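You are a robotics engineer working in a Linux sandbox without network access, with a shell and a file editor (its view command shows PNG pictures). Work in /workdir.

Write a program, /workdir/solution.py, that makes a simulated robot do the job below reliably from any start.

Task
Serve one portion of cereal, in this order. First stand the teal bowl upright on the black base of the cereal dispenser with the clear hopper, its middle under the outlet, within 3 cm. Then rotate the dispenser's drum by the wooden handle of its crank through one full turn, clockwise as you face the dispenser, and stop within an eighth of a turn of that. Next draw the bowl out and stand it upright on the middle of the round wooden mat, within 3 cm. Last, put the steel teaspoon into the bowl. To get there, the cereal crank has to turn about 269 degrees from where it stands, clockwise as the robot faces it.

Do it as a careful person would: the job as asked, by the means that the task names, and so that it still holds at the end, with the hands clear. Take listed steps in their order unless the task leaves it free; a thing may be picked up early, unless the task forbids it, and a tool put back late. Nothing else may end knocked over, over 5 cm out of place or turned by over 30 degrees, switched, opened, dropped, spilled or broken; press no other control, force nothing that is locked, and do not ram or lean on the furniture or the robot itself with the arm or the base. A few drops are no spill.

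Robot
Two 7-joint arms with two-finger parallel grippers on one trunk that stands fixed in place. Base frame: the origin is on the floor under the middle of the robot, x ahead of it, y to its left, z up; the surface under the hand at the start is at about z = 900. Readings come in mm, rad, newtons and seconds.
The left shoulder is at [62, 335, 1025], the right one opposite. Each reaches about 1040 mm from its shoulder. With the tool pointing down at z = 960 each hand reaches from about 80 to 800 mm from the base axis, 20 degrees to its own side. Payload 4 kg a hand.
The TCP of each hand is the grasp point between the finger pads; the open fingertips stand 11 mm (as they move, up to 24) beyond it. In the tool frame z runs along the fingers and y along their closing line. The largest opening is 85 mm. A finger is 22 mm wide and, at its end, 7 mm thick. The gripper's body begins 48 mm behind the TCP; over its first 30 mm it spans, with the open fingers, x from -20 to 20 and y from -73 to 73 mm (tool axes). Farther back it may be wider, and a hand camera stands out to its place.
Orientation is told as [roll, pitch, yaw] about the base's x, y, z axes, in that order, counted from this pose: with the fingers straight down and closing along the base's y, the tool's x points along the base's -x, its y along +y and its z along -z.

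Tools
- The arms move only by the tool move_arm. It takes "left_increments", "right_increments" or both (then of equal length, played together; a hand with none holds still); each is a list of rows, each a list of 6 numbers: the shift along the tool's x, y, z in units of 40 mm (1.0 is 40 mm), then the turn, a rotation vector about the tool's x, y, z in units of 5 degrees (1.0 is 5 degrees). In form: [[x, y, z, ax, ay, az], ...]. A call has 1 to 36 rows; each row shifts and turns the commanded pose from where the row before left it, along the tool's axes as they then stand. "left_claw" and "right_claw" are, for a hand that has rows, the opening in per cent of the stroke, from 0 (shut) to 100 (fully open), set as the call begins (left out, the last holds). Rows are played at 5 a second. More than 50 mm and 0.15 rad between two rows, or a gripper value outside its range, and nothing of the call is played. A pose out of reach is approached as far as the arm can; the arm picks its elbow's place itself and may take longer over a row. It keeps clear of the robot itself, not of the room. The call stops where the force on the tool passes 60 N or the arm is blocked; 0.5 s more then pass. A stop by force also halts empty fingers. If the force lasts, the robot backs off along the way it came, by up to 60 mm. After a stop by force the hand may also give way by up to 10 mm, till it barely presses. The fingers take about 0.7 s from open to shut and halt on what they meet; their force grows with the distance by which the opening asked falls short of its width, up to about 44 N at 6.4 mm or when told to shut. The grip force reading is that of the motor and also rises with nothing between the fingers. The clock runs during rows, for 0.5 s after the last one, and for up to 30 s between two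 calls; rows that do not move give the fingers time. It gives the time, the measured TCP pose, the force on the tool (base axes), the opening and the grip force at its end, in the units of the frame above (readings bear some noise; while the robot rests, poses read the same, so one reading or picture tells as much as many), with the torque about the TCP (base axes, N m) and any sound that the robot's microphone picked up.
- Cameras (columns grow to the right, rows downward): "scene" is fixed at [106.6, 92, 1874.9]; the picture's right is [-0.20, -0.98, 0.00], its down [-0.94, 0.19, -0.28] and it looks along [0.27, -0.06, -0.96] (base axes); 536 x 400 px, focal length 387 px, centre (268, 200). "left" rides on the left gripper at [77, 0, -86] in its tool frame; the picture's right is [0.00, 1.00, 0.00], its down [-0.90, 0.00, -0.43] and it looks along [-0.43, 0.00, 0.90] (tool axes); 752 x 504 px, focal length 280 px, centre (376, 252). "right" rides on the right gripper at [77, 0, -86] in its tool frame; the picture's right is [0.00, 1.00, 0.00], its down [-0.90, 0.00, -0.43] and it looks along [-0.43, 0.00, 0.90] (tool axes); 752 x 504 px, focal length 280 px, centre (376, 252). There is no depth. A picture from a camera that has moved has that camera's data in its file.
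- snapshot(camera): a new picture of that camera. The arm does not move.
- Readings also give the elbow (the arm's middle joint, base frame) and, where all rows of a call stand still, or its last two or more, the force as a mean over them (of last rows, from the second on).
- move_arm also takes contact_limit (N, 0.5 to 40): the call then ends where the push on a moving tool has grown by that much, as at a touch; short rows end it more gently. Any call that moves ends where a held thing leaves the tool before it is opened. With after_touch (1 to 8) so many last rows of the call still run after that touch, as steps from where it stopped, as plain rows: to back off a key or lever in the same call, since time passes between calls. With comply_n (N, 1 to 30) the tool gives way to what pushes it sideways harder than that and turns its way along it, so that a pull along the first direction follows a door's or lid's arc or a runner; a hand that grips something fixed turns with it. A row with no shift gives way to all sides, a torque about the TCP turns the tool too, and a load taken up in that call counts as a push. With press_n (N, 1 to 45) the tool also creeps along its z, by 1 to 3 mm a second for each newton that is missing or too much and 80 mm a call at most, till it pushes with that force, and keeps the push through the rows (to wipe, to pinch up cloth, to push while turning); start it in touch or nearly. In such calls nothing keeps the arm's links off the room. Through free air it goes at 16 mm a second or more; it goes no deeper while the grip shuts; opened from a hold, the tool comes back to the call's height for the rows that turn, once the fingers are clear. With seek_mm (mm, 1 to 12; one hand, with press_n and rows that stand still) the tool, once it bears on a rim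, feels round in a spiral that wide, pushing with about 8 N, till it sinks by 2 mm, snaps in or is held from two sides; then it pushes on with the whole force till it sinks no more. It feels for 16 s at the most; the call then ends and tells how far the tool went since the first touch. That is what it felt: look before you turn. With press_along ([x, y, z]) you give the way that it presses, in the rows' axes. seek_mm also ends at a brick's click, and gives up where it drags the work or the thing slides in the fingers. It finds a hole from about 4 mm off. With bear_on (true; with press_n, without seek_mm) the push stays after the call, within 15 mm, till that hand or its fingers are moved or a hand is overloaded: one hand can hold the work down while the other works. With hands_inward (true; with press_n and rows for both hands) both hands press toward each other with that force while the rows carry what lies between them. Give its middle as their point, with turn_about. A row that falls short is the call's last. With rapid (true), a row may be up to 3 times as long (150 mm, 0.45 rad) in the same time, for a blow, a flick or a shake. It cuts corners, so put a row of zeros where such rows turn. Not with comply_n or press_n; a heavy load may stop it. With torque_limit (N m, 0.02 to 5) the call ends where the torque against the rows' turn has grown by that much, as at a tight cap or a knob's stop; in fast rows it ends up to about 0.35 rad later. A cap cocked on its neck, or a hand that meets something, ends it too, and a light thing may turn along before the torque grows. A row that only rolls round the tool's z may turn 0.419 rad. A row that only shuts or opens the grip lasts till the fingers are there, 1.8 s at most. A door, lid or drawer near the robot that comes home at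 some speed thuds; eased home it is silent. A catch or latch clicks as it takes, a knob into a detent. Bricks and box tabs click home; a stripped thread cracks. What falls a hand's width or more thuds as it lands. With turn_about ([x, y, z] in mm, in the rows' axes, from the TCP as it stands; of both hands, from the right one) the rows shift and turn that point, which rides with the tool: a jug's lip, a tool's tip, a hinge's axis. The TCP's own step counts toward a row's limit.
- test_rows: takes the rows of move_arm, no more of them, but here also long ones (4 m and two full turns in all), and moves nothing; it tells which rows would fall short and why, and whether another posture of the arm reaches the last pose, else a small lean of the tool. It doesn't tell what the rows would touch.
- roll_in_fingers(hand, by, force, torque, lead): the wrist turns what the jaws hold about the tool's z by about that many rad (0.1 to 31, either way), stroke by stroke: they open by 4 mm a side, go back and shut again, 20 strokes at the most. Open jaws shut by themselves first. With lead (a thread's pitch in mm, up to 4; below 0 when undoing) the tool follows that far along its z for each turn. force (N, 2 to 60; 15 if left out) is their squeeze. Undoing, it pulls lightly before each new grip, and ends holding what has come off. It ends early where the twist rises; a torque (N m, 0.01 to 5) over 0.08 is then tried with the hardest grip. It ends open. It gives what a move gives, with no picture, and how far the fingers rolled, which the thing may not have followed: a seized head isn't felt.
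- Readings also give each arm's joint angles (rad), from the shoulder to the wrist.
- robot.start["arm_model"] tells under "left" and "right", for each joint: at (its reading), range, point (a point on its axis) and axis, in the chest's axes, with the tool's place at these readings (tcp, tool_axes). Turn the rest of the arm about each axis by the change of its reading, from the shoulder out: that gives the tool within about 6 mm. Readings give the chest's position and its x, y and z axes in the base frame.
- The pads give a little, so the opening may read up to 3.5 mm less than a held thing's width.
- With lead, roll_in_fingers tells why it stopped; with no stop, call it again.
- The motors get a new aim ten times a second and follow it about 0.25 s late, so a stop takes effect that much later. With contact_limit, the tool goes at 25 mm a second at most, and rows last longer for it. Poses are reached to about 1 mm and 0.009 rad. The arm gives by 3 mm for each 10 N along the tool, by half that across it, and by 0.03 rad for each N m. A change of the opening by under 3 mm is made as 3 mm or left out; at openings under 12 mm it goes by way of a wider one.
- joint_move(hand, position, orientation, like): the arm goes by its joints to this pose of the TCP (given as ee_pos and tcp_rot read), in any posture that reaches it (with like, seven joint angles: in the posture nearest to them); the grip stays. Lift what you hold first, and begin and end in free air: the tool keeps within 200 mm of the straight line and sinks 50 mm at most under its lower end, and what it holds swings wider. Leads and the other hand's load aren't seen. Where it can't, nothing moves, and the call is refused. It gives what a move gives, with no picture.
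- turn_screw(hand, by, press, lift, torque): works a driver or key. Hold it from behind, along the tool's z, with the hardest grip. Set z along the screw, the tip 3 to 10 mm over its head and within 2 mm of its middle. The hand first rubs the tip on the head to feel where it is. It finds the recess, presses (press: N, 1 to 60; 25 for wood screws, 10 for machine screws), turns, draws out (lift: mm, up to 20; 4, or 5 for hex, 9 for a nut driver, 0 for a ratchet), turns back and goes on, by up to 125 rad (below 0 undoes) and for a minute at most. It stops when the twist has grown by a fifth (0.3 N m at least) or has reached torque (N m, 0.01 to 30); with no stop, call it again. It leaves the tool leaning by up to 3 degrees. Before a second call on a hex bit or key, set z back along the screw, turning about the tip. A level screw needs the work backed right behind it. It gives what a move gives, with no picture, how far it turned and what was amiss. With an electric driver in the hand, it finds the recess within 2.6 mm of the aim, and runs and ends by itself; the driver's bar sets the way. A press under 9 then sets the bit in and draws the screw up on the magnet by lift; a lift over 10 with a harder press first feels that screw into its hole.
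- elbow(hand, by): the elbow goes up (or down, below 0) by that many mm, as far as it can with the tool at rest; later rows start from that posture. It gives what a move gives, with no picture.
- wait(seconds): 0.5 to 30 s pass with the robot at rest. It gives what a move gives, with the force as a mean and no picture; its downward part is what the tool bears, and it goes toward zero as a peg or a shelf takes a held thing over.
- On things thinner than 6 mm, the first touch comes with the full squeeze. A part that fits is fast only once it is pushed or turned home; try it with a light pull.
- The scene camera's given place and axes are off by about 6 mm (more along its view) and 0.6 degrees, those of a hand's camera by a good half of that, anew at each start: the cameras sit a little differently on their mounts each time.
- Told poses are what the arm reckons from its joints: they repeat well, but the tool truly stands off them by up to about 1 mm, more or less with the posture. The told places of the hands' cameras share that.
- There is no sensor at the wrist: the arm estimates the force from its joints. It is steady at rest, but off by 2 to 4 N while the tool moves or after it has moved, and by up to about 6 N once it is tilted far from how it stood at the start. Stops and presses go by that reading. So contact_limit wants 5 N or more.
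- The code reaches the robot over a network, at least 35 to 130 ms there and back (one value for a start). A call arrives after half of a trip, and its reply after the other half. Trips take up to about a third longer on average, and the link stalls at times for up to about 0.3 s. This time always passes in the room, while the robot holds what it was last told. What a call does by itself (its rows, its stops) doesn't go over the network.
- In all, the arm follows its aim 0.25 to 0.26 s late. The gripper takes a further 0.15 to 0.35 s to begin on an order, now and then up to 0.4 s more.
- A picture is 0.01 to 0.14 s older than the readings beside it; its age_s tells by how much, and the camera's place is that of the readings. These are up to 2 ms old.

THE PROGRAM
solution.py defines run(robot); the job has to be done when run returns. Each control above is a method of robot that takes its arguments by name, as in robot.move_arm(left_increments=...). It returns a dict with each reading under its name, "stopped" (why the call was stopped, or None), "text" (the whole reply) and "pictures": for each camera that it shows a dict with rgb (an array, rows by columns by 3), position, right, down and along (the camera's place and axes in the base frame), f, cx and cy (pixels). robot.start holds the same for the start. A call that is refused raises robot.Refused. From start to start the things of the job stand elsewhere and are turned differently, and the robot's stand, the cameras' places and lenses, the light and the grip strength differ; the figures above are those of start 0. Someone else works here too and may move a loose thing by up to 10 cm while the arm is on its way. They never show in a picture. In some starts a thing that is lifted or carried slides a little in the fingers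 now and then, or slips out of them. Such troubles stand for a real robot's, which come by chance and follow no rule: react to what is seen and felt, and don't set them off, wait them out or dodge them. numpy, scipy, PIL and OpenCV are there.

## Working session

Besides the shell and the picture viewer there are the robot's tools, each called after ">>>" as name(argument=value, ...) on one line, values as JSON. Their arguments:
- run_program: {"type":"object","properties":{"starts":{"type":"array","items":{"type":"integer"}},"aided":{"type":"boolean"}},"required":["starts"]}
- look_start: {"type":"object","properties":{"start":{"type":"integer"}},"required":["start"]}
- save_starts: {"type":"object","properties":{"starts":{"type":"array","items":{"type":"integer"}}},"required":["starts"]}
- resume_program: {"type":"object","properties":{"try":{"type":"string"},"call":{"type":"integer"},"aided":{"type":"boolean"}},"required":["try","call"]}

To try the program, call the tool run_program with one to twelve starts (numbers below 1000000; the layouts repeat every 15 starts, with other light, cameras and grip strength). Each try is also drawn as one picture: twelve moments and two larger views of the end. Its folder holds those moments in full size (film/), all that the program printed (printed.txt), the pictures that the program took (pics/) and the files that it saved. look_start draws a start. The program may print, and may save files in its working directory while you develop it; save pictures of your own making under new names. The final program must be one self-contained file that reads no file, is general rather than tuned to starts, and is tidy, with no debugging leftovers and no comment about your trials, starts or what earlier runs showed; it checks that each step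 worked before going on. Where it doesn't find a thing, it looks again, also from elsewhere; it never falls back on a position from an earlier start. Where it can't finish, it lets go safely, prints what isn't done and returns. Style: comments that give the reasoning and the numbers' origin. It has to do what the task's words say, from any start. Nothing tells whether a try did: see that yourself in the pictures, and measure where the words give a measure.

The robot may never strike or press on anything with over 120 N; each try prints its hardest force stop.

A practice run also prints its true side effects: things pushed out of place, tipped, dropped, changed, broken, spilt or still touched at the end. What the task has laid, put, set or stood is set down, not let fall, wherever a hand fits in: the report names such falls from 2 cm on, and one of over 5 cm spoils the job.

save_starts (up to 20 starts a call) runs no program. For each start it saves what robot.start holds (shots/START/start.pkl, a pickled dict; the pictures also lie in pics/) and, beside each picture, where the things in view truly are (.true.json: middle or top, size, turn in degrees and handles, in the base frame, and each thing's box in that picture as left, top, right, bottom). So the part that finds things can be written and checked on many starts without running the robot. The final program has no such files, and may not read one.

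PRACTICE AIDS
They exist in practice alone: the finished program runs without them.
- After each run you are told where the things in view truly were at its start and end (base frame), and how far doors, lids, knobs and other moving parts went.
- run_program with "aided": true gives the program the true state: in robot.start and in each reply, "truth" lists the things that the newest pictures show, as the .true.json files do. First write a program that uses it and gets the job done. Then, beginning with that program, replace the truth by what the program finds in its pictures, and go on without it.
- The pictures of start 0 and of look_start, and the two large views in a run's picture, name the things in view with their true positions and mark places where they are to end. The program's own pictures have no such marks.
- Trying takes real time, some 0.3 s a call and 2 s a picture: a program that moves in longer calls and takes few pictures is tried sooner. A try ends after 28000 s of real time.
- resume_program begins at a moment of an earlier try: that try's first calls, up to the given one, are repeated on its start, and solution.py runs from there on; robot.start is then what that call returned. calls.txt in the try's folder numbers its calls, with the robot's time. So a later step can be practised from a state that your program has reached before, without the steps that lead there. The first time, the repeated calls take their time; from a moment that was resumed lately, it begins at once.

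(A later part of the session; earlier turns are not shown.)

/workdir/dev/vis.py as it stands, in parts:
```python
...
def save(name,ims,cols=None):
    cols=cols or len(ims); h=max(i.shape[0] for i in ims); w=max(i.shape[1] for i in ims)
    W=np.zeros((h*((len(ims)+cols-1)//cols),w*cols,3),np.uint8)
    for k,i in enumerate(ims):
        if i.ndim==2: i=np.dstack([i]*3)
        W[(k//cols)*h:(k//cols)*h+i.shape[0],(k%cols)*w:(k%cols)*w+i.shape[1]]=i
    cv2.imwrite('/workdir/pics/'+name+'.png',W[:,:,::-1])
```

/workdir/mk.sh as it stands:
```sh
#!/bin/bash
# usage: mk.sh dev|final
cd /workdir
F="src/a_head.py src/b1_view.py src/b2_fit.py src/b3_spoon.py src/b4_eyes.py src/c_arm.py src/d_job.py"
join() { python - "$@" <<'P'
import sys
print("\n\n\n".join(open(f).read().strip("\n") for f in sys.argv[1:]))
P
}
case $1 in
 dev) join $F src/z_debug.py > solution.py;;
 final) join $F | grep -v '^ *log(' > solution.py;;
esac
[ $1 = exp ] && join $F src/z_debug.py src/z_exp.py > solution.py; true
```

>>> run_program(starts=[125,126,127,128,129,130,131,132,133,134,135,136])

```text
start 125: the program ran to its end; ended at 514 s after 228 calls; force stops 0; side effects: none; picture: runs/019_start125/film.png
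truly, at the start (base frame, mm): cereal bowl middle [285.0, 70.0, 930.0], turned -122.0 degrees; spot under the cereal dispenser top [597.0, -80.0, 912.0], turned -90.0 degrees; cereal crank middle [525.0, -99.0, 1063.0], turned to 91.2 degrees (shut 0.0, open 360.0); trivet middle [281.0, 315.0, 905.0], turned -67.0 degrees; teaspoon middle [240.0, -193.0, 903.0], turned 58.0 degrees; sandwich press switch middle [439.0, 170.0, 928.0], turned to -7.0 degrees (shut -7.0, open 7.0); crock spigot middle [419.0, -400.0, 1128.0], turned to 0.0 degrees (shut 0.0, open 70.0); sandwich press plate middle [553.0, 280.0, 993.0], turned to -0.0 degrees (shut 0.0, open 100.0); cereal dispenser middle [615.0, -80.0, 1080.0], turned -90.0 degrees; sandwich press middle [576.0, 280.0, 934.0], turned -90.0 degrees; water crock middle [549.0, -400.0, 1078.0], turned -90.0 degrees; dish brush middle [277.0, -420.0, 920.0], turned 90.0 degrees; measuring beaker middle [317.0, 480.0, 948.0], turned 90.0 degrees; snack cupboard drawer middle [409.0, 327.0, 771.0], slid to 0.0 (shut 0.0, open 406.0)
truly, at the end (base frame, mm): cereal bowl middle [282.0, 314.0, 940.0], turned -104.0 degrees; spot under the cereal dispenser top [597.0, -79.0, 912.0], turned -90.0 degrees; cereal crank middle [525.0, -78.0, 1082.0], turned to 356.6 degrees (shut 0.0, open 360.0); trivet middle [281.0, 315.0, 905.0], turned -67.0 degrees; teaspoon middle [279.0, 286.0, 952.0], turned 94.0 degrees; crock spigot middle [419.0, -400.0, 1128.0], turned to 0.0 degrees (shut 0.0, open 70.0); water crock middle [549.0, -400.0, 1078.0], turned -90.0 degrees; sandwich press plate middle [553.0, 280.0, 993.0], turned to -0.0 degrees (shut 0.0, open 100.0); dish brush middle [277.0, -420.0, 920.0], turned 90.0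 degrees; measuring beaker middle [317.0, 480.0, 948.0], turned 90.0 degrees; sandwich press switch middle [439.0, 170.0, 928.0], turned to -7.0 degrees (shut -7.0, open 7.0); door-side garden louvre crank middle [729.0, -257.0, 1418.0], turned to 140.0 degrees (shut 0.0, open 300.0)
truly, parts that move: cereal crank turns from 0 (shut) to 360 (open) degrees: 91.2 at the start, 90.9 to 356.6 on the way, 356.6 at the end; sandwich press switch turns from -7 (shut) to 7 (open) degrees: -7 at the start, -7 to -7 on the way, -7 at the end; crock spigot turns from 0 (shut) to 70 (open) degrees: 0 at the start, 0 to 0 on the way, 0 at the end; sandwich press plate turns from 0 (shut) to 100 (open) degrees: -0 at the start, -0 to -0 on the way, -0 at the end; snack cupboard drawer slides from 0 (shut) to 406 (open) mm: 0 at the start, 0 to 0 on the way, 0 at the end; corner garden louvre crank turns from 0 (shut) to 300 (open) degrees: 140 at the start, 140 to 140 on the way, 140 at the end; door-side garden louvre second slat turns from 0 (shut) to 76 (open) degrees: 35 at the start, 35 to 35 on the way, 35 at the end; door-side garden louvre first slat turns from 0 (shut) to 76 (open) degrees: 35 at the start, 35 to 35 on the way, 35 at the end
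Done.

start 126: the program ran to its end; ended at 479 s after 215 calls; force stops 0; side effects: none; picture: runs/019_start126/film.png
truly, at the start (base frame, mm): cereal bowl middle [576.0, 21.0, 930.0], turned -47.0 degrees; spot under the cereal dispenser top [783.0, -151.0, 912.0], turned -135.0 degrees; cereal crank middle [719.0, -113.0, 1063.0], turned to 91.2 degrees (shut 0.0, open 360.0); trivet middle [711.0, 136.0, 905.0], turned -39.0 degrees; teaspoon middle [517.0, -137.0, 903.0], turned 31.0 degrees; crock spigot middle [508.0, -226.0, 1128.0], turned to 0.0 degrees (shut 0.0, open 70.0); dish brush middle [316.0, -165.0, 920.0], turned 45.0 degrees; water crock middle [600.0, -318.0, 1078.0], turned -135.0 degrees
truly, at the end (base frame, mm): cereal bowl middle [710.0, 139.0, 940.0], turned -28.0 degrees; spot under the cereal dispenser top [783.0, -151.0, 912.0], turned -135.0 degrees; cereal crank middle [734.0, -98.0, 1082.0], turned to 354.7 degrees (shut 0.0, open 360.0); trivet middle [711.0, 136.0, 905.0], turned -39.0 degrees; teaspoon middle [690.0, 120.0, 951.0], turned 49.0 degrees; crock spigot middle [508.0, -226.0, 1128.0], turned to 0.0 degrees (shut 0.0, open 70.0); water crock middle [600.0, -318.0, 1078.0], turned -135.0 degrees; dish brush middle [316.0, -165.0, 920.0], turned 45.0 degrees
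truly, parts that move: cereal crank turns from 0 (shut) to 360 (open) degrees: 91.2 at the start, 89.1 to 354.7 on the way, 354.7 at the end; crock spigot turns from 0 (shut) to 70 (open) degrees: 0 at the start, 0 to 0 on the way, 0 at the end; left code dial turns from 0 (shut) to 300 (open) degrees: 0 at the start, 0 to 0 on the way, 0 at the end; sandwich press switch turns from -7 (shut) to 7 (open) degrees: -7 at the start, -7 to -7 on the way, -7 at the end; water cupboard drawer slides from 0 (shut) to 406 (open) mm: 0 at the start, 0 to 0 on the way, 0 at the end; sandwich press plate turns from 0 (shut) to 100 (open) degrees: -0 at the start, -0 to -0 on the way, -0 at the end; door-side garden louvre crank turns from 0 (shut) to 300 (open) degrees: 140 at the start, 140 to 140 on the way, 140 at the end; key box door turns from 0 (shut) to 110 (open) degrees: 0 at the start, 0 to 0 on the way, 0 at the end
Done.

start 127: the program ran to its end; ended at 513 s after 230 calls; force stops 0; side effects: none; picture: runs/019_start127/film.png
truly, at the start (base frame, mm): cereal bowl middle [356.0, 48.0, 930.0], turned 0.0 degrees; spot under the cereal dispenser top [660.0, -146.0, 912.0], turned -90.0 degrees; cereal crank middle [588.0, -164.0, 1063.0], turned to 91.2 degrees (shut 0.0, open 360.0); trivet middle [399.0, 274.0, 905.0], turned -78.0 degrees; teaspoon middle [328.0, -206.0, 903.0], turned 79.0 degrees; crock spigot middle [519.0, -500.0, 1128.0], turned to 0.0 degrees (shut 0.0, open 70.0); sandwich press switch middle [539.0, 70.0, 928.0], turned to -7.0 degrees (shut -7.0, open 7.0); dish brush middle [340.0, -486.0, 920.0], turned 90.0 degrees; sandwich press plate middle [653.0, 180.0, 993.0], turned to -0.0 degrees (shut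 0.0, open 100.0); cereal dispenser middle [678.0, -146.0, 1080.0], turned -90.0 degrees; measuring beaker middle [380.0, 414.0, 948.0], turned 90.0 degrees; water crock middle [649.0, -500.0, 1078.0], turned -90.0 degrees; sandwich press middle [676.0, 180.0, 934.0], turned -90.0 degrees; water cupboard drawer middle [509.0, -377.0, 771.0], slid to 0.0 (shut 0.0, open 406.0); snack cupboard drawer middle [509.0, 228.0, 771.0], slid to 0.0 (shut 0.0, open 406.0)
truly, at the end (base frame, mm): cereal bowl middle [394.0, 273.0, 940.0], turned 7.0 degrees; spot under the cereal dispenser top [660.0, -146.0, 912.0], turned -90.0 degrees; cereal crank middle [588.0, -145.0, 1082.0], turned to 359.7 degrees (shut 0.0, open 360.0); trivet middle [399.0, 274.0, 905.0], turned -78.0 degrees; teaspoon middle [391.0, 247.0, 953.0], turned 84.0 degrees; crock spigot middle [519.0, -500.0, 1128.0], turned to 0.0 degrees (shut 0.0, open 70.0); measuring beaker middle [380.0, 414.0, 948.0], turned 90.0 degrees; dish brush middle [340.0, -486.0, 920.0], turned 90.0 degrees; ice maker button middle [453.0, 540.0, 995.0], slid to -0.0 (shut 0.0, open 4.0); ice maker lid middle [553.0, 600.0, 1146.0], turned to -0.0 degrees (shut 0.0, open 88.0)
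truly, parts that move: cereal crank turns from 0 (shut) to 360 (open) degrees: 91.2 at the start, 90.7 to 359.7 on the way, 359.7 at the end; crock spigot turns from 0 (shut) to 70 (open) degrees: 0 at the start, 0 to 0 on the way, 0 at the end; sandwich press switch turns from -7 (shut) to 7 (open) degrees: -7 at the start, -7 to -7 on the way, -7 at the end; sandwich press plate turns from 0 (shut) to 100 (open) degrees: -0 at the start, -0 to -0 on the way, -0 at the end; water cupboard drawer slides from 0 (shut) to 406 (open) mm: 0 at the start, 0 to 0 on the way, 0 at the end; snack cupboard drawer slides from 0 (shut) to 406 (open) mm: 0 at the start, 0 to 0 on the way, 0 at the end; ice maker button slides from 0 (shut) to 4 (open) mm: -0 at the start, -0 to -0 on the way, -0 at the end; ice maker lid turns from 0 (shut) to 88 (open) degrees: -0 at the start, -0 to -0 on the way, -0 at the end
Done.

start 128: the program ran to its end; ended at 600 s after 258 calls; force stops 0; side effects: none; picture: runs/019_start128/film.png
truly, at the start (base frame, mm): cereal bowl middle [343.0, -101.0, 930.0], turned -138.0 degrees; cereal crank middle [538.0, -176.0, 1063.0], turned to 91.2 degrees (shut 0.0, open 360.0); trivet middle [314.0, 189.0, 905.0], turned 26.0 degrees; teaspoon middle [397.0, -269.0, 903.0], turned -6.0 degrees; crock spigot middle [469.0, -450.0, 1128.0], turned to 0.0 degrees (shut 0.0, open 70.0); sandwich press switch middle [489.0, 120.0, 928.0], turned to -7.0 degrees (shut -7.0, open 7.0); sandwich press plate middle [603.0, 230.0, 993.0], turned to -0.0 degrees (shut 0.0, open 100.0); dish brush middle [290.0, -498.0, 920.0], turned 90.0 degrees; water crock middle [599.0, -450.0, 1078.0], turned -90.0 degrees; sandwich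 press middle [626.0, 230.0, 934.0], turned -90.0 degrees; cereal dispenser middle [628.0, -158.0, 1080.0], turned -90.0 degrees; measuring beaker middle [330.0, 402.0, 948.0], turned 90.0 degrees
truly, at the end (base frame, mm): cereal bowl middle [310.0, 186.0, 940.0], turned -88.0 degrees; spot under the cereal dispenser top [610.0, -156.0, 912.0], turned -91.0 degrees; cereal crank middle [538.0, -155.0, 1082.0], turned to 358.6 degrees (shut 0.0, open 360.0); trivet middle [314.0, 189.0, 905.0], turned 26.0 degrees; teaspoon middle [319.0, 161.0, 951.0], turned 103.0 degrees; crock spigot middle [469.0, -450.0, 1128.0], turned to 0.0 degrees (shut 0.0, open 70.0); measuring beaker middle [330.0, 402.0, 948.0], turned 90.0 degrees; water crock middle [599.0, -450.0, 1078.0], turned -90.0 degrees; dish brush middle [290.0, -498.0, 920.0], turned 90.0 degrees; sandwich press plate middle [603.0, 230.0, 993.0], turned to -0.0 degrees (shut 0.0, open 100.0); sandwich press switch middle [489.0, 120.0, 928.0], turned to -7.0 degrees (shut -7.0, open 7.0)
truly, parts that move: cereal crank turns from 0 (shut) to 360 (open) degrees: 91.2 at the start, 90.5 to 358.6 on the way, 358.6 at the end; crock spigot turns from 0 (shut) to 70 (open) degrees: 0 at the start, 0 to 0 on the way, 0 at the end; sandwich press switch turns from -7 (shut) to 7 (open) degrees: -7 at the start, -7 to -7 on the way, -7 at the end; sandwich press plate turns from 0 (shut) to 100 (open) degrees: -0 at the start, -0 to -0 on the way, -0 at the end; ice maker lid turns from 0 (shut) to 88 (open) degrees: -0 at the start, -0 to -0 on the way, -0 at the end; ice maker button slides from 0 (shut) to 4 (open) mm: -0 at the start, -0 to -0 on the way, -0 at the end; door-side garden louvre second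 slat turns from 0 (shut) to 76 (open) degrees: 35 at the start, 35 to 35 on the way, 35 at the end; door-side garden louvre third slat turns from 0 (shut) to 76 (open) degrees: 35 at the start, 35 to 35 on the way, 35 at the end
Trying to put the spoon into the bowl: the right arm was stopped (stopped in row 16 (right hand): the held thing left the tool).
Done.

start 129: the program ran to its end; ended at 610 s after 268 calls; force stops 0; side effects: none; picture: runs/019_start129/film.png
truly, at the start (base frame, mm): cereal bowl middle [387.0, -85.0, 930.0], turned -81.0 degrees; spot under the cereal dispenser top [630.0, -80.0, 912.0], turned -90.0 degrees; cereal crank middle [558.0, -98.0, 1063.0], turned to 91.2 degrees (shut 0.0, open 360.0); trivet middle [366.0, 224.0, 905.0], turned 2.0 degrees; teaspoon middle [417.0, -316.0, 903.0], turned 9.0 degrees; crock spigot middle [519.0, -400.0, 1128.0], turned to 0.0 degrees (shut 0.0, open 70.0); dish brush middle [310.0, -420.0, 920.0], turned 90.0 degrees; sandwich press switch middle [539.0, 170.0, 928.0], turned to -7.0 degrees (shut -7.0, open 7.0); water crock middle [649.0, -400.0, 1078.0], turned -90.0 degrees; cereal dispenser middle [648.0, -80.0, 1080.0], turned -90.0 degrees; sandwich press plate middle [653.0, 280.0, 993.0], turned to -0.0 degrees (shut 0.0, open 100.0); water cupboard drawer middle [509.0, -277.0, 771.0], slid to 0.0 (shut 0.0, open 406.0); sandwich press middle [676.0, 280.0, 934.0], turned -90.0 degrees
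truly, at the end (base frame, mm): cereal bowl middle [367.0, 221.0, 940.0], turned -88.0 degrees; spot under the cereal dispenser top [630.0, -80.0, 912.0], turned -90.0 degrees; cereal crank middle [558.0, -80.0, 1082.0], turned to 358.2 degrees (shut 0.0, open 360.0); trivet middle [366.0, 224.0, 905.0], turned 2.0 degrees; teaspoon middle [372.0, 195.0, 951.0], turned 98.0 degrees; crock spigot middle [519.0, -400.0, 1128.0], turned to 0.0 degrees (shut 0.0, open 70.0); dish brush middle [310.0, -420.0, 920.0], turned 90.0 degrees; measuring beaker middle [350.0, 480.0, 948.0], turned 90.0 degrees; water crock middle [649.0, -400.0, 1078.0], turned -90.0 degrees
truly, parts that move: cereal crank turns from 0 (shut) to 360 (open) degrees: 91.2 at the start, 91.2 to 358.2 on the way, 358.2 at the end; crock spigot turns from 0 (shut) to 70 (open) degrees: 0 at the start, 0 to 0 on the way, 0 at the end; sandwich press switch turns from -7 (shut) to 7 (open) degrees: -7 at the start, -7 to -7 on the way, -7 at the end; sandwich press plate turns from 0 (shut) to 100 (open) degrees: -0 at the start, -0 to -0 on the way, -0 at the end; water cupboard drawer slides from 0 (shut) to 406 (open) mm: 0 at the start, 0 to 0 on the way, 0 at the end; door-side garden louvre third slat turns from 0 (shut) to 76 (open) degrees: 35 at the start, 35 to 35 on the way, 35 at the end; door-side garden louvre second slat turns from 0 (shut) to 76 (open) degrees: 35 at the start, 35 to 35 on the way, 35 at the end; door-side garden louvre first slat turns from 0 (shut) to 76 (open) degrees: 35 at the start, 35 to 35 on the way, 35 at the end
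Trying to put the spoon into the bowl: the right arm was stopped (stopped in row 23 (right hand): the held thing left the tool).
Done.

start 130: the program ran to its end; ended at 450 s after 216 calls; force stops 0; side effects: none; picture: runs/019_start130/film.png
truly, at the start (base frame, mm): cereal bowl middle [374.0, -9.0, 930.0], turned -179.0 degrees; spot under the cereal dispenser top [610.0, -73.0, 912.0], turned -90.0 degrees; cereal crank middle [538.0, -92.0, 1063.0], turned to 91.2 degrees (shut 0.0, open 360.0); trivet middle [336.0, 280.0, 905.0], turned 80.0 degrees; teaspoon middle [437.0, -234.0, 903.0], turned 36.0 degrees; sandwich press switch middle [489.0, 120.0, 928.0], turned to -7.0 degrees (shut -7.0, open 7.0); crock spigot middle [469.0, -450.0, 1128.0], turned to 0.0 degrees (shut 0.0, open 70.0); sandwich press plate middle [603.0, 230.0, 993.0], turned to -0.0 degrees (shut 0.0, open 100.0); dish brush middle [290.0, -413.0, 920.0], turned 90.0 degrees; cereal dispenser middle [628.0, -73.0, 1080.0], turned -90.0 degrees; sandwich press middle [626.0, 230.0, 934.0], turned -90.0 degrees; water crock middle [599.0, -450.0, 1078.0], turned -90.0 degrees
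truly, at the end (base frame, mm): cereal bowl middle [336.0, 278.0, 940.0], turned 180.0 degrees; spot under the cereal dispenser top [610.0, -73.0, 912.0], turned -90.0 degrees; cereal crank middle [538.0, -72.0, 1082.0], turned to 357.3 degrees (shut 0.0, open 360.0); trivet middle [336.0, 280.0, 905.0], turned 80.0 degrees; teaspoon middle [336.0, 250.0, 953.0], turned 96.0 degrees; crock spigot middle [469.0, -450.0, 1128.0], turned to 0.0 degrees (shut 0.0, open 70.0); dish brush middle [290.0, -413.0, 920.0], turned 90.0 degrees; measuring beaker middle [330.0, 487.0, 948.0], turned 90.0 degrees; water crock middle [599.0, -450.0, 1078.0], turned -90.0 degrees; sandwich press plate middle [603.0, 230.0, 993.0], turned to -0.0 degrees (shut 0.0, open 100.0); sandwich press switch middle [489.0, 120.0, 928.0], turned to -7.0 degrees (shut -7.0, open 7.0)
truly, parts that move: cereal crank turns from 0 (shut) to 360 (open) degrees: 91.2 at the start, 91.1 to 357.3 on the way, 357.3 at the end; sandwich press switch turns from -7 (shut) to 7 (open) degrees: -7 at the start, -7 to -7 on the way, -7 at the end; crock spigot turns from 0 (shut) to 70 (open) degrees: 0 at the start, 0 to 0 on the way, 0 at the end; sandwich press plate turns from 0 (shut) to 100 (open) degrees: -0 at the start, -0 to -0 on the way, -0 at the end; corner garden louvre crank turns from 0 (shut) to 300 (open) degrees: 140 at the start, 140 to 140 on the way, 140 at the end; ice maker lid turns from 0 (shut) to 88 (open) degrees: -0 at the start, -0 to -0 on the way, -0 at the end; ice maker button slides from 0 (shut) to 4 (open) mm: -0 at the start, -0 to -0 on the way, -0 at the end; door-side garden louvre crank turns from 0 (shut) to 300 (open) degrees: 140 at the start, 140 to 140 on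 the way, 140 at the end
Done.

start 131: the program ran to its end; ended at 490 s after 239 calls; force stops 0; side effects: none; picture: runs/019_start131/film.png
truly, at the start (base frame, mm): cereal bowl middle [501.0, -120.0, 930.0], turned -93.0 degrees; spot under the cereal dispenser top [710.0, -158.0, 912.0], turned -90.0 degrees; cereal crank middle [638.0, -176.0, 1063.0], turned to 91.2 degrees (shut 0.0, open 360.0); trivet middle [421.0, 118.0, 905.0], turned -3.0 degrees; teaspoon middle [370.0, -180.0, 903.0], turned -89.0 degrees; crock spigot middle [569.0, -450.0, 1128.0], turned to 0.0 degrees (shut 0.0, open 70.0); sandwich press switch middle [589.0, 120.0, 928.0], turned to -7.0 degrees (shut -7.0, open 7.0); dish brush middle [390.0, -498.0, 920.0], turned 90.0 degrees; sandwich press plate middle [703.0, 230.0, 993.0], turned to -0.0 degrees (shut 0.0, open 100.0); cereal dispenser middle [728.0, -158.0, 1080.0], turned -90.0 degrees; water crock middle [699.0, -450.0, 1078.0], turned -90.0 degrees; sandwich press middle [726.0, 230.0, 934.0], turned -90.0 degrees; measuring beaker middle [430.0, 402.0, 948.0], turned 90.0 degrees; water cupboard drawer middle [559.0, -327.0, 771.0], slid to 0.0 (shut 0.0, open 406.0)
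truly, at the end (base frame, mm): cereal bowl middle [419.0, 118.0, 940.0], turned -73.0 degrees; spot under the cereal dispenser top [710.0, -158.0, 912.0], turned -90.0 degrees; cereal crank middle [638.0, -157.0, 1082.0], turned to 358.3 degrees (shut 0.0, open 360.0); trivet middle [421.0, 118.0, 905.0], turned -3.0 degrees; teaspoon middle [435.0, 93.0, 953.0], turned 122.0 degrees; crock spigot middle [569.0, -450.0, 1128.0], turned to 0.0 degrees (shut 0.0, open 70.0); measuring beaker middle [430.0, 402.0, 948.0], turned 90.0 degrees; dish brush middle [390.0, -498.0, 920.0], turned 90.0 degrees
truly, parts that move: cereal crank turns from 0 (shut) to 360 (open) degrees: 91.2 at the start, 91.2 to 358.3 on the way, 358.3 at the end; crock spigot turns from 0 (shut) to 70 (open) degrees: 0 at the start, 0 to 0 on the way, 0 at the end; sandwich press switch turns from -7 (shut) to 7 (open) degrees: -7 at the start, -7 to -7 on the way, -7 at the end; sandwich press plate turns from 0 (shut) to 100 (open) degrees: -0 at the start, -0 to -0 on the way, -0 at the end; water cupboard drawer slides from 0 (shut) to 406 (open) mm: 0 at the start, 0 to 0 on the way, 0 at the end; door-side garden louvre third slat turns from 0 (shut) to 76 (open) degrees: 35 at the start, 35 to 35 on the way, 35 at the end; door-side garden louvre second slat turns from 0 (shut) to 76 (open) degrees: 35 at the start, 35 to 35 on the way, 35 at the end; door-side garden louvre crank turns from 0 (shut) to 300 (open) degrees: 140 at the start, 140 to 140 on the way, 140 at the end
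Trying to stand the bowl under the outlet: the bowl is not where it was seen.
Done.

start 132: the program ran to its end; ended at 432 s after 222 calls; force stops 0; side effects: none; picture: runs/019_start132/film.png
truly, at the start (base frame, mm): cereal bowl middle [545.0, -147.0, 930.0], turned -58.0 degrees; spot under the cereal dispenser top [760.0, -161.0, 912.0], turned -90.0 degrees; cereal crank middle [688.0, -180.0, 1063.0], turned to 91.2 degrees (shut 0.0, open 360.0); trivet middle [517.0, 115.0, 905.0], turned -127.0 degrees; teaspoon middle [525.0, -328.0, 903.0], turned -98.0 degrees; crock spigot middle [619.0, -450.0, 1128.0], turned to 0.0 degrees (shut 0.0, open 70.0); dish brush middle [440.0, -501.0, 920.0], turned 90.0 degrees; sandwich press switch middle [639.0, 120.0, 928.0], turned to -7.0 degrees (shut -7.0, open 7.0); water crock middle [749.0, -450.0, 1078.0], turned -90.0 degrees; sandwich press plate middle [753.0, 230.0, 993.0], turned to -0.0 degrees (shut 0.0, open 100.0); cereal dispenser middle [778.0, -161.0, 1080.0], turned -90.0 degrees; measuring beaker middle [480.0, 399.0, 948.0], turned 90.0 degrees; sandwich press middle [776.0, 230.0, 934.0], turned -90.0 degrees
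truly, at the end (base frame, mm): cereal bowl middle [501.0, 116.0, 940.0], turned -99.0 degrees; spot under the cereal dispenser top [760.0, -160.0, 912.0], turned -90.0 degrees; cereal crank middle [688.0, -159.0, 1082.0], turned to 356.9 degrees (shut 0.0, open 360.0); trivet middle [517.0, 115.0, 905.0], turned -128.0 degrees; teaspoon middle [518.0, 97.0, 950.0], turned 130.0 degrees; crock spigot middle [619.0, -450.0, 1128.0], turned to 0.0 degrees (shut 0.0, open 70.0); measuring beaker middle [480.0, 399.0, 948.0], turned 90.0 degrees; dish brush middle [440.0, -501.0, 920.0], turned 90.0 degrees
truly, parts that move: cereal crank turns from 0 (shut) to 360 (open) degrees: 91.2 at the start, 90.8 to 356.9 on the way, 356.9 at the end; crock spigot turns from 0 (shut) to 70 (open) degrees: 0 at the start, 0 to 0 on the way, 0 at the end; sandwich press switch turns from -7 (shut) to 7 (open) degrees: -7 at the start, -7 to -7 on the way, -7 at the end; sandwich press plate turns from 0 (shut) to 100 (open) degrees: -0 at the start, -0 to -0 on the way, -0 at the end; ice maker lid turns from 0 (shut) to 88 (open) degrees: -0 at the start, -0 to -0 on the way, -0 at the end; snack cupboard drawer slides from 0 (shut) to 406 (open) mm: 0 at the start, 0 to 0 on the way, 0 at the end; water cupboard drawer slides from 0 (shut) to 406 (open) mm: 0 at the start, 0 to 0 on the way, 0 at the end; door-side garden louvre first slat turns from 0 (shut) to 76 (open) degrees: 35 at the start, 35 to 35 on the way, 35 at the end
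Trying to stand the bowl under the outlet: the bowl is not where it was seen.
Done.

start 133: the program ran to its end; ended at 415 s after 203 calls; force stops 0; side effects: none; picture: runs/019_start133/film.png
truly, at the start (base frame, mm): cereal bowl middle [388.0, -30.0, 930.0], turned 43.0 degrees; spot under the cereal dispenser top [660.0, -20.0, 912.0], turned -90.0 degrees; cereal crank middle [588.0, -38.0, 1063.0], turned to 91.2 degrees (shut 0.0, open 360.0); trivet middle [378.0, 179.0, 905.0], turned 7.0 degrees; teaspoon middle [457.0, -213.0, 903.0], turned 107.0 degrees; crock spigot middle [519.0, -300.0, 1128.0], turned to 0.0 degrees (shut 0.0, open 70.0); dish brush middle [340.0, -360.0, 920.0], turned 90.0 degrees; sandwich press switch middle [539.0, 270.0, 928.0], turned to -7.0 degrees (shut -7.0, open 7.0); water crock middle [649.0, -300.0, 1078.0], turned -90.0 degrees; cereal dispenser middle [678.0, -20.0, 1080.0], turned -90.0 degrees; sandwich press plate middle [653.0, 380.0, 993.0], turned to -0.0 degrees (shut 0.0, open 100.0); water cupboard drawer middle [509.0, -177.0, 771.0], slid to 0.0 (shut 0.0, open 406.0)
truly, at the end (base frame, mm): cereal bowl middle [378.0, 178.0, 940.0], turned 22.0 degrees; spot under the cereal dispenser top [660.0, -20.0, 912.0], turned -90.0 degrees; cereal crank middle [588.0, -19.0, 1082.0], turned to 356.4 degrees (shut 0.0, open 360.0); trivet middle [378.0, 179.0, 905.0], turned 7.0 degrees; teaspoon middle [382.0, 151.0, 952.0], turned 95.0 degrees; crock spigot middle [519.0, -300.0, 1128.0], turned to 0.0 degrees (shut 0.0, open 70.0); dish brush middle [340.0, -360.0, 920.0], turned 90.0 degrees; water crock middle [649.0, -300.0, 1078.0], turned -90.0 degrees; sandwich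 press switch middle [539.0, 270.0, 928.0], turned to -7.0 degrees (shut -7.0, open 7.0); measuring beaker middle [380.0, 540.0, 948.0], turned 90.0 degrees
truly, parts that move: cereal crank turns from 0 (shut) to 360 (open) degrees: 91.2 at the start, 91.2 to 356.4 on the way, 356.4 at the end; crock spigot turns from 0 (shut) to 70 (open) degrees: 0 at the start, 0 to 0 on the way, 0 at the end; sandwich press switch turns from -7 (shut) to 7 (open) degrees: -7 at the start, -7 to -7 on the way, -7 at the end; sandwich press plate turns from 0 (shut) to 100 (open) degrees: -0 at the start, -0 to -0 on the way, -0 at the end; water cupboard drawer slides from 0 (shut) to 406 (open) mm: 0 at the start, 0 to 0 on the way, 0 at the end; door-side garden louvre first slat turns from 0 (shut) to 76 (open) degrees: 35 at the start, 35 to 35 on the way, 35 at the end; door-side garden louvre second slat turns from 0 (shut) to 76 (open) degrees: 35 at the start, 35 to 35 on the way, 35 at the end; ice maker button slides from 0 (shut) to 4 (open) mm: -0 at the start, -0 to -0 on the way, -0 at the end
Done.

start 134: the program ran to its end; ended at 418 s after 192 calls; force stops 0; side effects: none; picture: runs/019_start134/film.png
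truly, at the start (base frame, mm): cereal bowl middle [513.0, 53.0, 930.0], turned 83.0 degrees; spot under the cereal dispenser top [760.0, -53.0, 912.0], turned -90.0 degrees; cereal crank middle [688.0, -72.0, 1063.0], turned to 91.2 degrees (shut 0.0, open 360.0); trivet middle [510.0, 265.0, 905.0], turned -175.0 degrees; teaspoon middle [530.0, -407.0, 903.0], turned 107.0 degrees; crock spigot middle [619.0, -300.0, 1128.0], turned to 0.0 degrees (shut 0.0, open 70.0); dish brush middle [440.0, -393.0, 920.0], turned 90.0 degrees; sandwich press switch middle [639.0, 270.0, 928.0], turned to -7.0 degrees (shut -7.0, open 7.0)
truly, at the end (base frame, mm): cereal bowl middle [493.0, 261.0, 940.0], turned 101.0 degrees; spot under the cereal dispenser top [760.0, -53.0, 912.0], turned -90.0 degrees; cereal crank middle [688.0, -52.0, 1082.0], turned to 357.3 degrees (shut 0.0, open 360.0); trivet middle [510.0, 265.0, 905.0], turned -175.0 degrees; teaspoon middle [504.0, 235.0, 952.0], turned 116.0 degrees; crock spigot middle [619.0, -300.0, 1128.0], turned to 0.0 degrees (shut 0.0, open 70.0); dish brush middle [440.0, -393.0, 920.0], turned 90.0 degrees
truly, parts that move: cereal crank turns from 0 (shut) to 360 (open) degrees: 91.2 at the start, 91.2 to 357.3 on the way, 357.3 at the end; crock spigot turns from 0 (shut) to 70 (open) degrees: 0 at the start, 0 to 0 on the way, 0 at the end; sandwich press switch turns from -7 (shut) to 7 (open) degrees: -7 at the start, -7 to -7 on the way, -7 at the end; sandwich press plate turns from 0 (shut) to 100 (open) degrees: -0 at the start, -0 to -0 on the way, -0 at the end; water cupboard drawer slides from 0 (shut) to 406 (open) mm: 0 at the start, 0 to 0 on the way, 0 at the end; door-side garden louvre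 crank turns from 0 (shut) to 300 (open) degrees: 140 at the start, 140 to 140 on the way, 140 at the end; snack cupboard drawer slides from 0 (shut) to 406 (open) mm: 0 at the start, 0 to 0 on the way, 0 at the end
Done.

start 135: the program ran to its end; ended at 446 s after 220 calls; force stops 0; side effects: none; picture: runs/019_start135/film.png
truly, at the start (base frame, mm): cereal bowl middle [310.0, 65.0, 930.0], turned 164.0 degrees; spot under the cereal dispenser top [609.0, 20.0, 912.0], turned -90.0 degrees; cereal crank middle [537.0, 1.0, 1063.0], turned to 91.2 degrees (shut 0.0, open 360.0); trivet middle [304.0, 263.0, 905.0], turned -12.0 degrees; teaspoon middle [372.0, -154.0, 903.0], turned -178.0 degrees; crock spigot middle [419.0, -300.0, 1128.0], turned to 0.0 degrees (shut 0.0, open 70.0); water crock middle [549.0, -300.0, 1078.0], turned -90.0 degrees; dish brush middle [289.0, -320.0, 920.0], turned 90.0 degrees; sandwich press switch middle [439.0, 270.0, 928.0], turned to -7.0 degrees (shut -7.0, open 7.0); cereal dispenser middle [627.0, 20.0, 1080.0], turned -90.0 degrees; sandwich press plate middle [553.0, 380.0, 993.0], turned to -0.0 degrees (shut 0.0, open 100.0); water cupboard drawer middle [409.0, -178.0, 771.0], slid to 0.0 (shut 0.0, open 406.0); sandwich press middle [576.0, 380.0, 934.0], turned -90.0 degrees
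truly, at the end (base frame, mm): cereal bowl middle [291.0, 262.0, 940.0], turned 164.0 degrees; spot under the cereal dispenser top [609.0, 20.0, 912.0], turned -90.0 degrees; cereal crank middle [537.0, 22.0, 1082.0], turned to 355.1 degrees (shut 0.0, open 360.0); trivet middle [304.0, 263.0, 905.0], turned -12.0 degrees; teaspoon middle [289.0, 236.0, 952.0], turned 83.0 degrees; crock spigot middle [419.0, -300.0, 1128.0], turned to 0.0 degrees (shut 0.0, open 70.0); water crock middle [549.0, -300.0, 1078.0], turned -90.0 degrees; dish brush middle [289.0, -320.0, 920.0], turned 90.0 degrees; sandwich press switch middle [439.0, 270.0, 928.0], turned to -7.0 degrees (shut -7.0, open 7.0); sandwich press plate middle [553.0, 380.0, 993.0], turned to -0.0 degrees (shut 0.0, open 100.0)
truly, parts that move: cereal crank turns from 0 (shut) to 360 (open) degrees: 91.2 at the start, 90.6 to 355.1 on the way, 355.1 at the end; crock spigot turns from 0 (shut) to 70 (open) degrees: 0 at the start, 0 to 0 on the way, 0 at the end; sandwich press switch turns from -7 (shut) to 7 (open) degrees: -7 at the start, -7 to -7 on the way, -7 at the end; sandwich press plate turns from 0 (shut) to 100 (open) degrees: -0 at the start, -0 to -0 on the way, -0 at the end; water cupboard drawer slides from 0 (shut) to 406 (open) mm: 0 at the start, 0 to 0 on the way, 0 at the end; door-side garden louvre first slat turns from 0 (shut) to 76 (open) degrees: 35 at the start, 35 to 35 on the way, 35 at the end; snack cupboard drawer slides from 0 (shut) to 406 (open) mm: 0 at the start, 0 to 0 on the way, 0 at the end; door-side garden louvre crank turns from 0 (shut) to 300 (open) degrees: 140 at the start, 140 to 140 on the way, 140 at the end
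Trying to stand the bowl under the outlet: the bowl is not where it was seen.
Done.

start 136: the program ran to its end; ended at 648 s after 270 calls; force stops 0; side effects: none; picture: runs/019_start136/film.png
truly, at the start (base frame, mm): cereal bowl middle [272.0, 15.0, 930.0], turned -175.0 degrees; spot under the cereal dispenser top [560.0, -36.0, 912.0], turned -90.0 degrees; cereal crank middle [488.0, -55.0, 1063.0], turned to 91.2 degrees (shut 0.0, open 360.0); trivet middle [288.0, 222.0, 905.0], turned -119.0 degrees; teaspoon middle [336.0, -135.0, 903.0], turned 1.0 degrees; crock spigot middle [419.0, -300.0, 1128.0], turned to 0.0 degrees (shut 0.0, open 70.0); water crock middle [549.0, -300.0, 1078.0], turned -90.0 degrees; cereal dispenser middle [578.0, -36.0, 1080.0], turned -90.0 degrees; sandwich press switch middle [439.0, 270.0, 928.0], turned to -7.0 degrees (shut -7.0, open 7.0); dish brush middle [240.0, -376.0, 920.0], turned 90.0 degrees; sandwich press plate middle [553.0, 380.0, 993.0], turned to -0.0 degrees (shut 0.0, open 100.0); water cupboard drawer middle [409.0, -178.0, 771.0], slid to 0.0 (shut 0.0, open 406.0); sandwich press middle [576.0, 380.0, 934.0], turned -90.0 degrees
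truly, at the end (base frame, mm): cereal bowl middle [288.0, 222.0, 940.0], turned -176.0 degrees; spot under the cereal dispenser top [560.0, -36.0, 912.0], turned -90.0 degrees; cereal crank middle [488.0, -35.0, 1082.0], turned to 356.0 degrees (shut 0.0, open 360.0); trivet middle [288.0, 222.0, 905.0], turned -119.0 degrees; teaspoon middle [294.0, 197.0, 951.0], turned 102.0 degrees; crock spigot middle [419.0, -300.0, 1128.0], turned to 0.0 degrees (shut 0.0, open 70.0); water crock middle [549.0, -300.0, 1078.0], turned -90.0 degrees; dish brush middle [240.0, -376.0, 920.0], turned 90.0 degrees; sandwich press switch middle [439.0, 270.0, 928.0], turned to -7.0 degrees (shut -7.0, open 7.0); sandwich press plate middle [553.0, 380.0, 993.0], turned to -0.0 degrees (shut 0.0, open 100.0); measuring beaker middle [280.0, 524.0, 948.0], turned 90.0 degrees
truly, parts that move: cereal crank turns from 0 (shut) to 360 (open) degrees: 91.2 at the start, 91.2 to 356 on the way, 356 at the end; crock spigot turns from 0 (shut) to 70 (open) degrees: 0 at the start, 0 to 0 on the way, 0 at the end; sandwich press switch turns from -7 (shut) to 7 (open) degrees: -7 at the start, -7 to -7 on the way, -7 at the end; sandwich press plate turns from 0 (shut) to 100 (open) degrees: -0 at the start, -0 to -0 on the way, -0 at the end; water cupboard drawer slides from 0 (shut) to 406 (open) mm: 0 at the start, 0 to 0 on the way, 0 at the end; door-side garden louvre second slat turns from 0 (shut) to 76 (open) degrees: 35 at the start, 35 to 35 on the way, 35 at the end; door-side garden louvre first slat turns from 0 (shut) to 76 (open) degrees: 35 at the start, 35 to 35 on the way, 35 at the end; corner garden louvre crank turns from 0 (shut) to 300 (open) degrees: 140 at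 the start, 140 to 140 on the way, 140 at the end
Trying to put the spoon into the bowl: no way was found that the arms can go.
Trying to put the spoon into the bowl: the spoon is not where it was seen.
Done.
```

```bash
cd /workdir; md5sum solution.py; ls runs/019_start136 runs/019_start136/film | head -30; for n in 131 132 135 136; do echo $n $(ls runs/019_start$n/pics/*scene.png | xargs -n1 basename | cut -d_ -f1 | tr '\n' ' '); done; sed -n '1,3p' runs/019_start136/calls.txt | cut -c1-200
```

```text
7cf6003fee279109795b759de444efb0  solution.py
runs/019_start136:
calls.txt
film
film.png
pics
printed.txt
solution.py

runs/019_start136/film:
00_0s.png
01_55s.png
02_73s.png
03_102s.png
04_145s.png
05_200s.png
06_258s.png
07_323s.png
08_428s.png
09_546s.png
10_582s.png
11_648s.png
131 000 027 049 082 102 139 171 174 197 213 230 248
132 000 026 042 074 098 134 162 165 185 200 217 233
135 000 025 042 074 092 131 159 162 183 197 214 232
136 000 025 051 076 114 149 152 178 197 214 236 265 283
1 1.4 s move_arm
2 2.8 s move_arm
3 15.3 s joint_move
```

View /workdir/runs/019_start136/film.png

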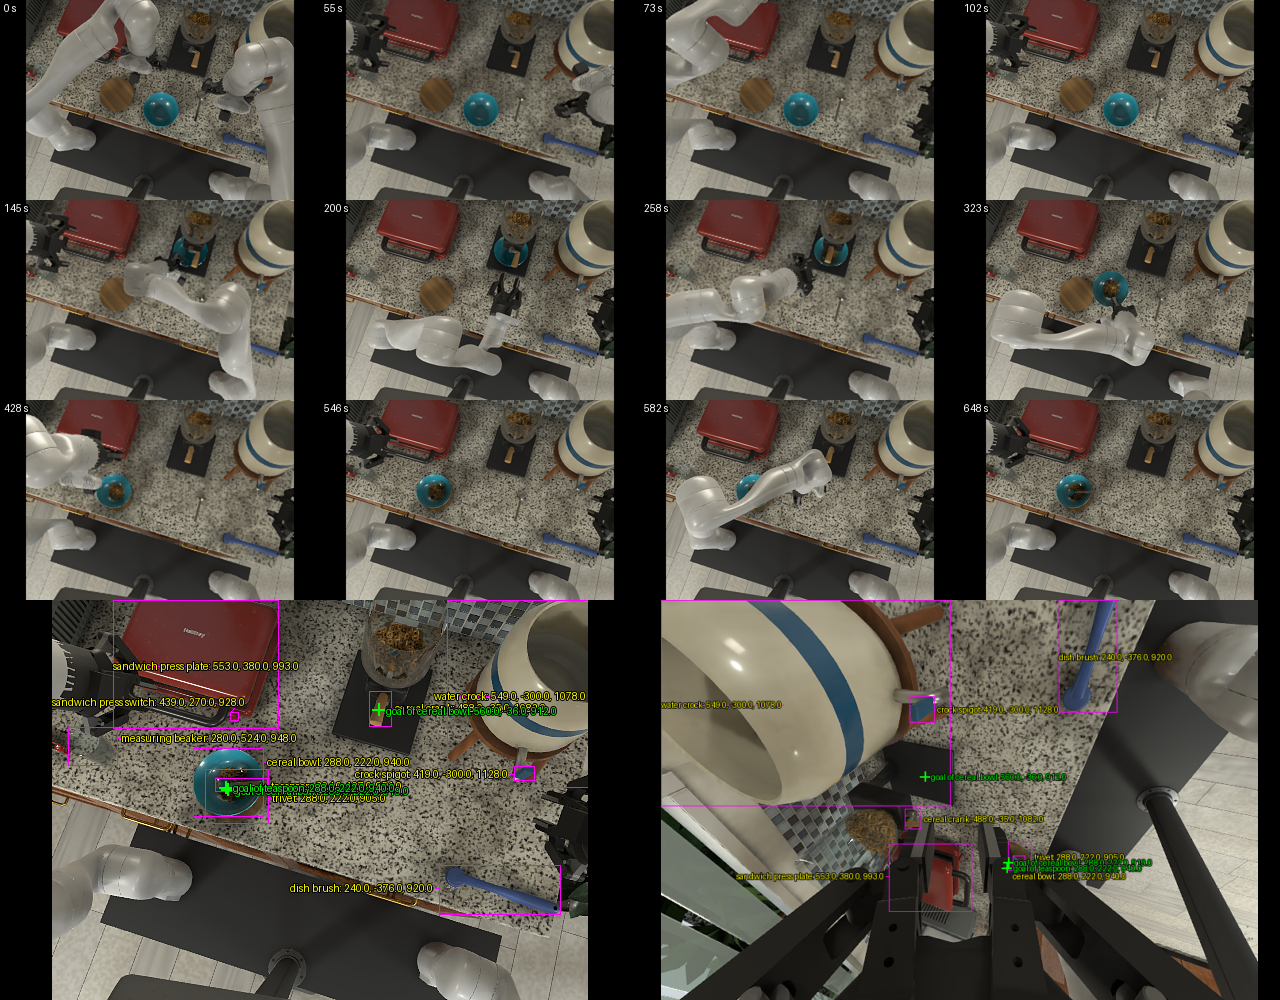

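```bash
cd /workdir; python - <<'E'
from PIL import Image, ImageDraw
import glob
rows=[(131,['049','082','139','248']),(132,['042','074','134','233']),(135,['042','074','131','232'])]
W,H=330,246; M=Image.new('RGB',(4*W,3*H))
for r,(n,ks) in enumerate(rows):
    for c,k in enumerate(ks):
        im=Image.open(f'runs/019_start{n}/pics/{k}_scene.png').convert('RGB').resize((W,H)); ImageDraw.Draw(im).text((4,4),f'{n} call {k}',fill='yellow'); M.paste(im,(c*W,r*H))
M.save('pics/m.png')
E
```

```text
(no output)
```

View /workdir/pics/m.png

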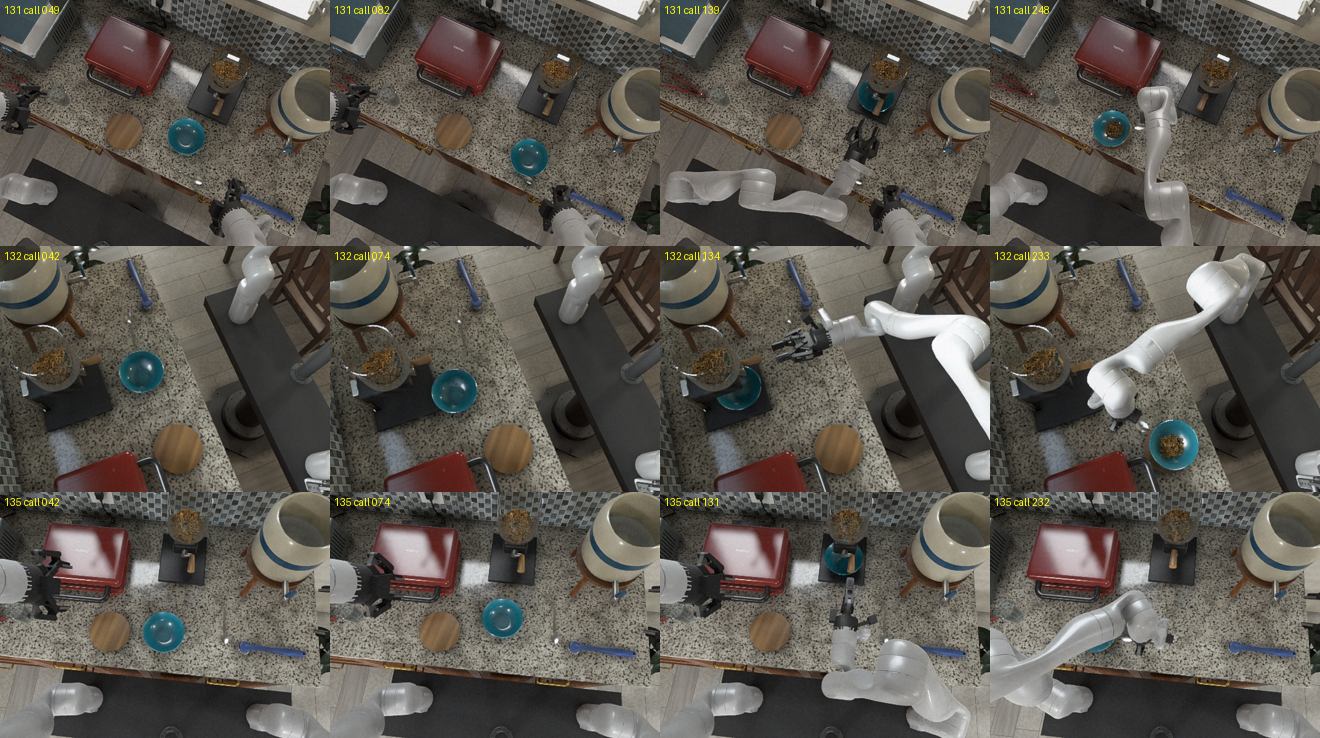

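```bash
cd /workdir; ./mk.sh dev; echo ok
```

```text
ok
```

>>> run_program(starts=[136], aided=true)

```text
start 136: the program ran to its end; ended at 944 s after 378 calls; force stops 0; side effects: none; picture: runs/020_start136/film.png
truly, at the start (base frame, mm): cereal bowl middle [272.0, 15.0, 930.0], turned -175.0 degrees; spot under the cereal dispenser top [560.0, -36.0, 912.0], turned -90.0 degrees; cereal crank middle [488.0, -55.0, 1063.0], turned to 91.2 degrees (shut 0.0, open 360.0); trivet middle [288.0, 222.0, 905.0], turned -119.0 degrees; teaspoon middle [336.0, -135.0, 903.0], turned 1.0 degrees; crock spigot middle [419.0, -300.0, 1128.0], turned to 0.0 degrees (shut 0.0, open 70.0); water crock middle [549.0, -300.0, 1078.0], turned -90.0 degrees; cereal dispenser middle [578.0, -36.0, 1080.0], turned -90.0 degrees; sandwich press switch middle [439.0, 270.0, 928.0], turned to -7.0 degrees (shut -7.0, open 7.0); dish brush middle [240.0, -376.0, 920.0], turned 90.0 degrees; sandwich press plate middle [553.0, 380.0, 993.0], turned to -0.0 degrees (shut 0.0, open 100.0); water cupboard drawer middle [409.0, -178.0, 771.0], slid to 0.0 (shut 0.0, open 406.0); sandwich press middle [576.0, 380.0, 934.0], turned -90.0 degrees
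truly, at the end (base frame, mm): cereal bowl middle [288.0, 221.0, 940.0], turned -178.0 degrees; spot under the cereal dispenser top [560.0, -36.0, 912.0], turned -90.0 degrees; cereal crank middle [488.0, -33.0, 1081.0], turned to 351.0 degrees (shut 0.0, open 360.0); trivet middle [288.0, 222.0, 905.0], turned -119.0 degrees; teaspoon middle [293.0, 199.0, 950.0], turned 103.0 degrees; crock spigot middle [419.0, -300.0, 1128.0], turned to 0.0 degrees (shut 0.0, open 70.0); water crock middle [549.0, -300.0, 1078.0], turned -90.0 degrees; dish brush middle [240.0, -376.0, 920.0], turned 90.0 degrees; sandwich press switch middle [439.0, 270.0, 928.0], turned to -7.0 degrees (shut -7.0, open 7.0); sandwich press plate middle [553.0, 380.0, 993.0], turned to -0.0 degrees (shut 0.0, open 100.0); measuring beaker middle [280.0, 524.0, 948.0], turned 90.0 degrees
truly, parts that move: cereal crank turns from 0 (shut) to 360 (open) degrees: 91.2 at the start, 91.2 to 358.5 on the way, 351 at the end; crock spigot turns from 0 (shut) to 70 (open) degrees: 0 at the start, 0 to 0 on the way, 0 at the end; sandwich press switch turns from -7 (shut) to 7 (open) degrees: -7 at the start, -7 to -7 on the way, -7 at the end; sandwich press plate turns from 0 (shut) to 100 (open) degrees: -0 at the start, -0 to -0 on the way, -0 at the end; water cupboard drawer slides from 0 (shut) to 406 (open) mm: 0 at the start, 0 to 0 on the way, 0 at the end; door-side garden louvre first slat turns from 0 (shut) to 76 (open) degrees: 35 at the start, 35 to 35 on the way, 35 at the end; door-side garden louvre second slat turns from 0 (shut) to 76 (open) degrees: 35 at the start, 35 to 35 on the way, 35 at the end; corner garden louvre crank turns from 0 (shut) to 300 (open) degrees: 140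 at the start, 140 to 140 on the way, 140 at the end
Trying to stand the bowl under the outlet: the bowl is not where it was seen.
Trying to put the spoon into the bowl: no way was found that the arms can go.
Trying to put the spoon into the bowl: the spoon is not where it was seen.
Trying to put the spoon into the bowl: the spoon is not where it was seen.
Trying to put the spoon into the bowl: the left arm fell short of its aim.
Done.
```

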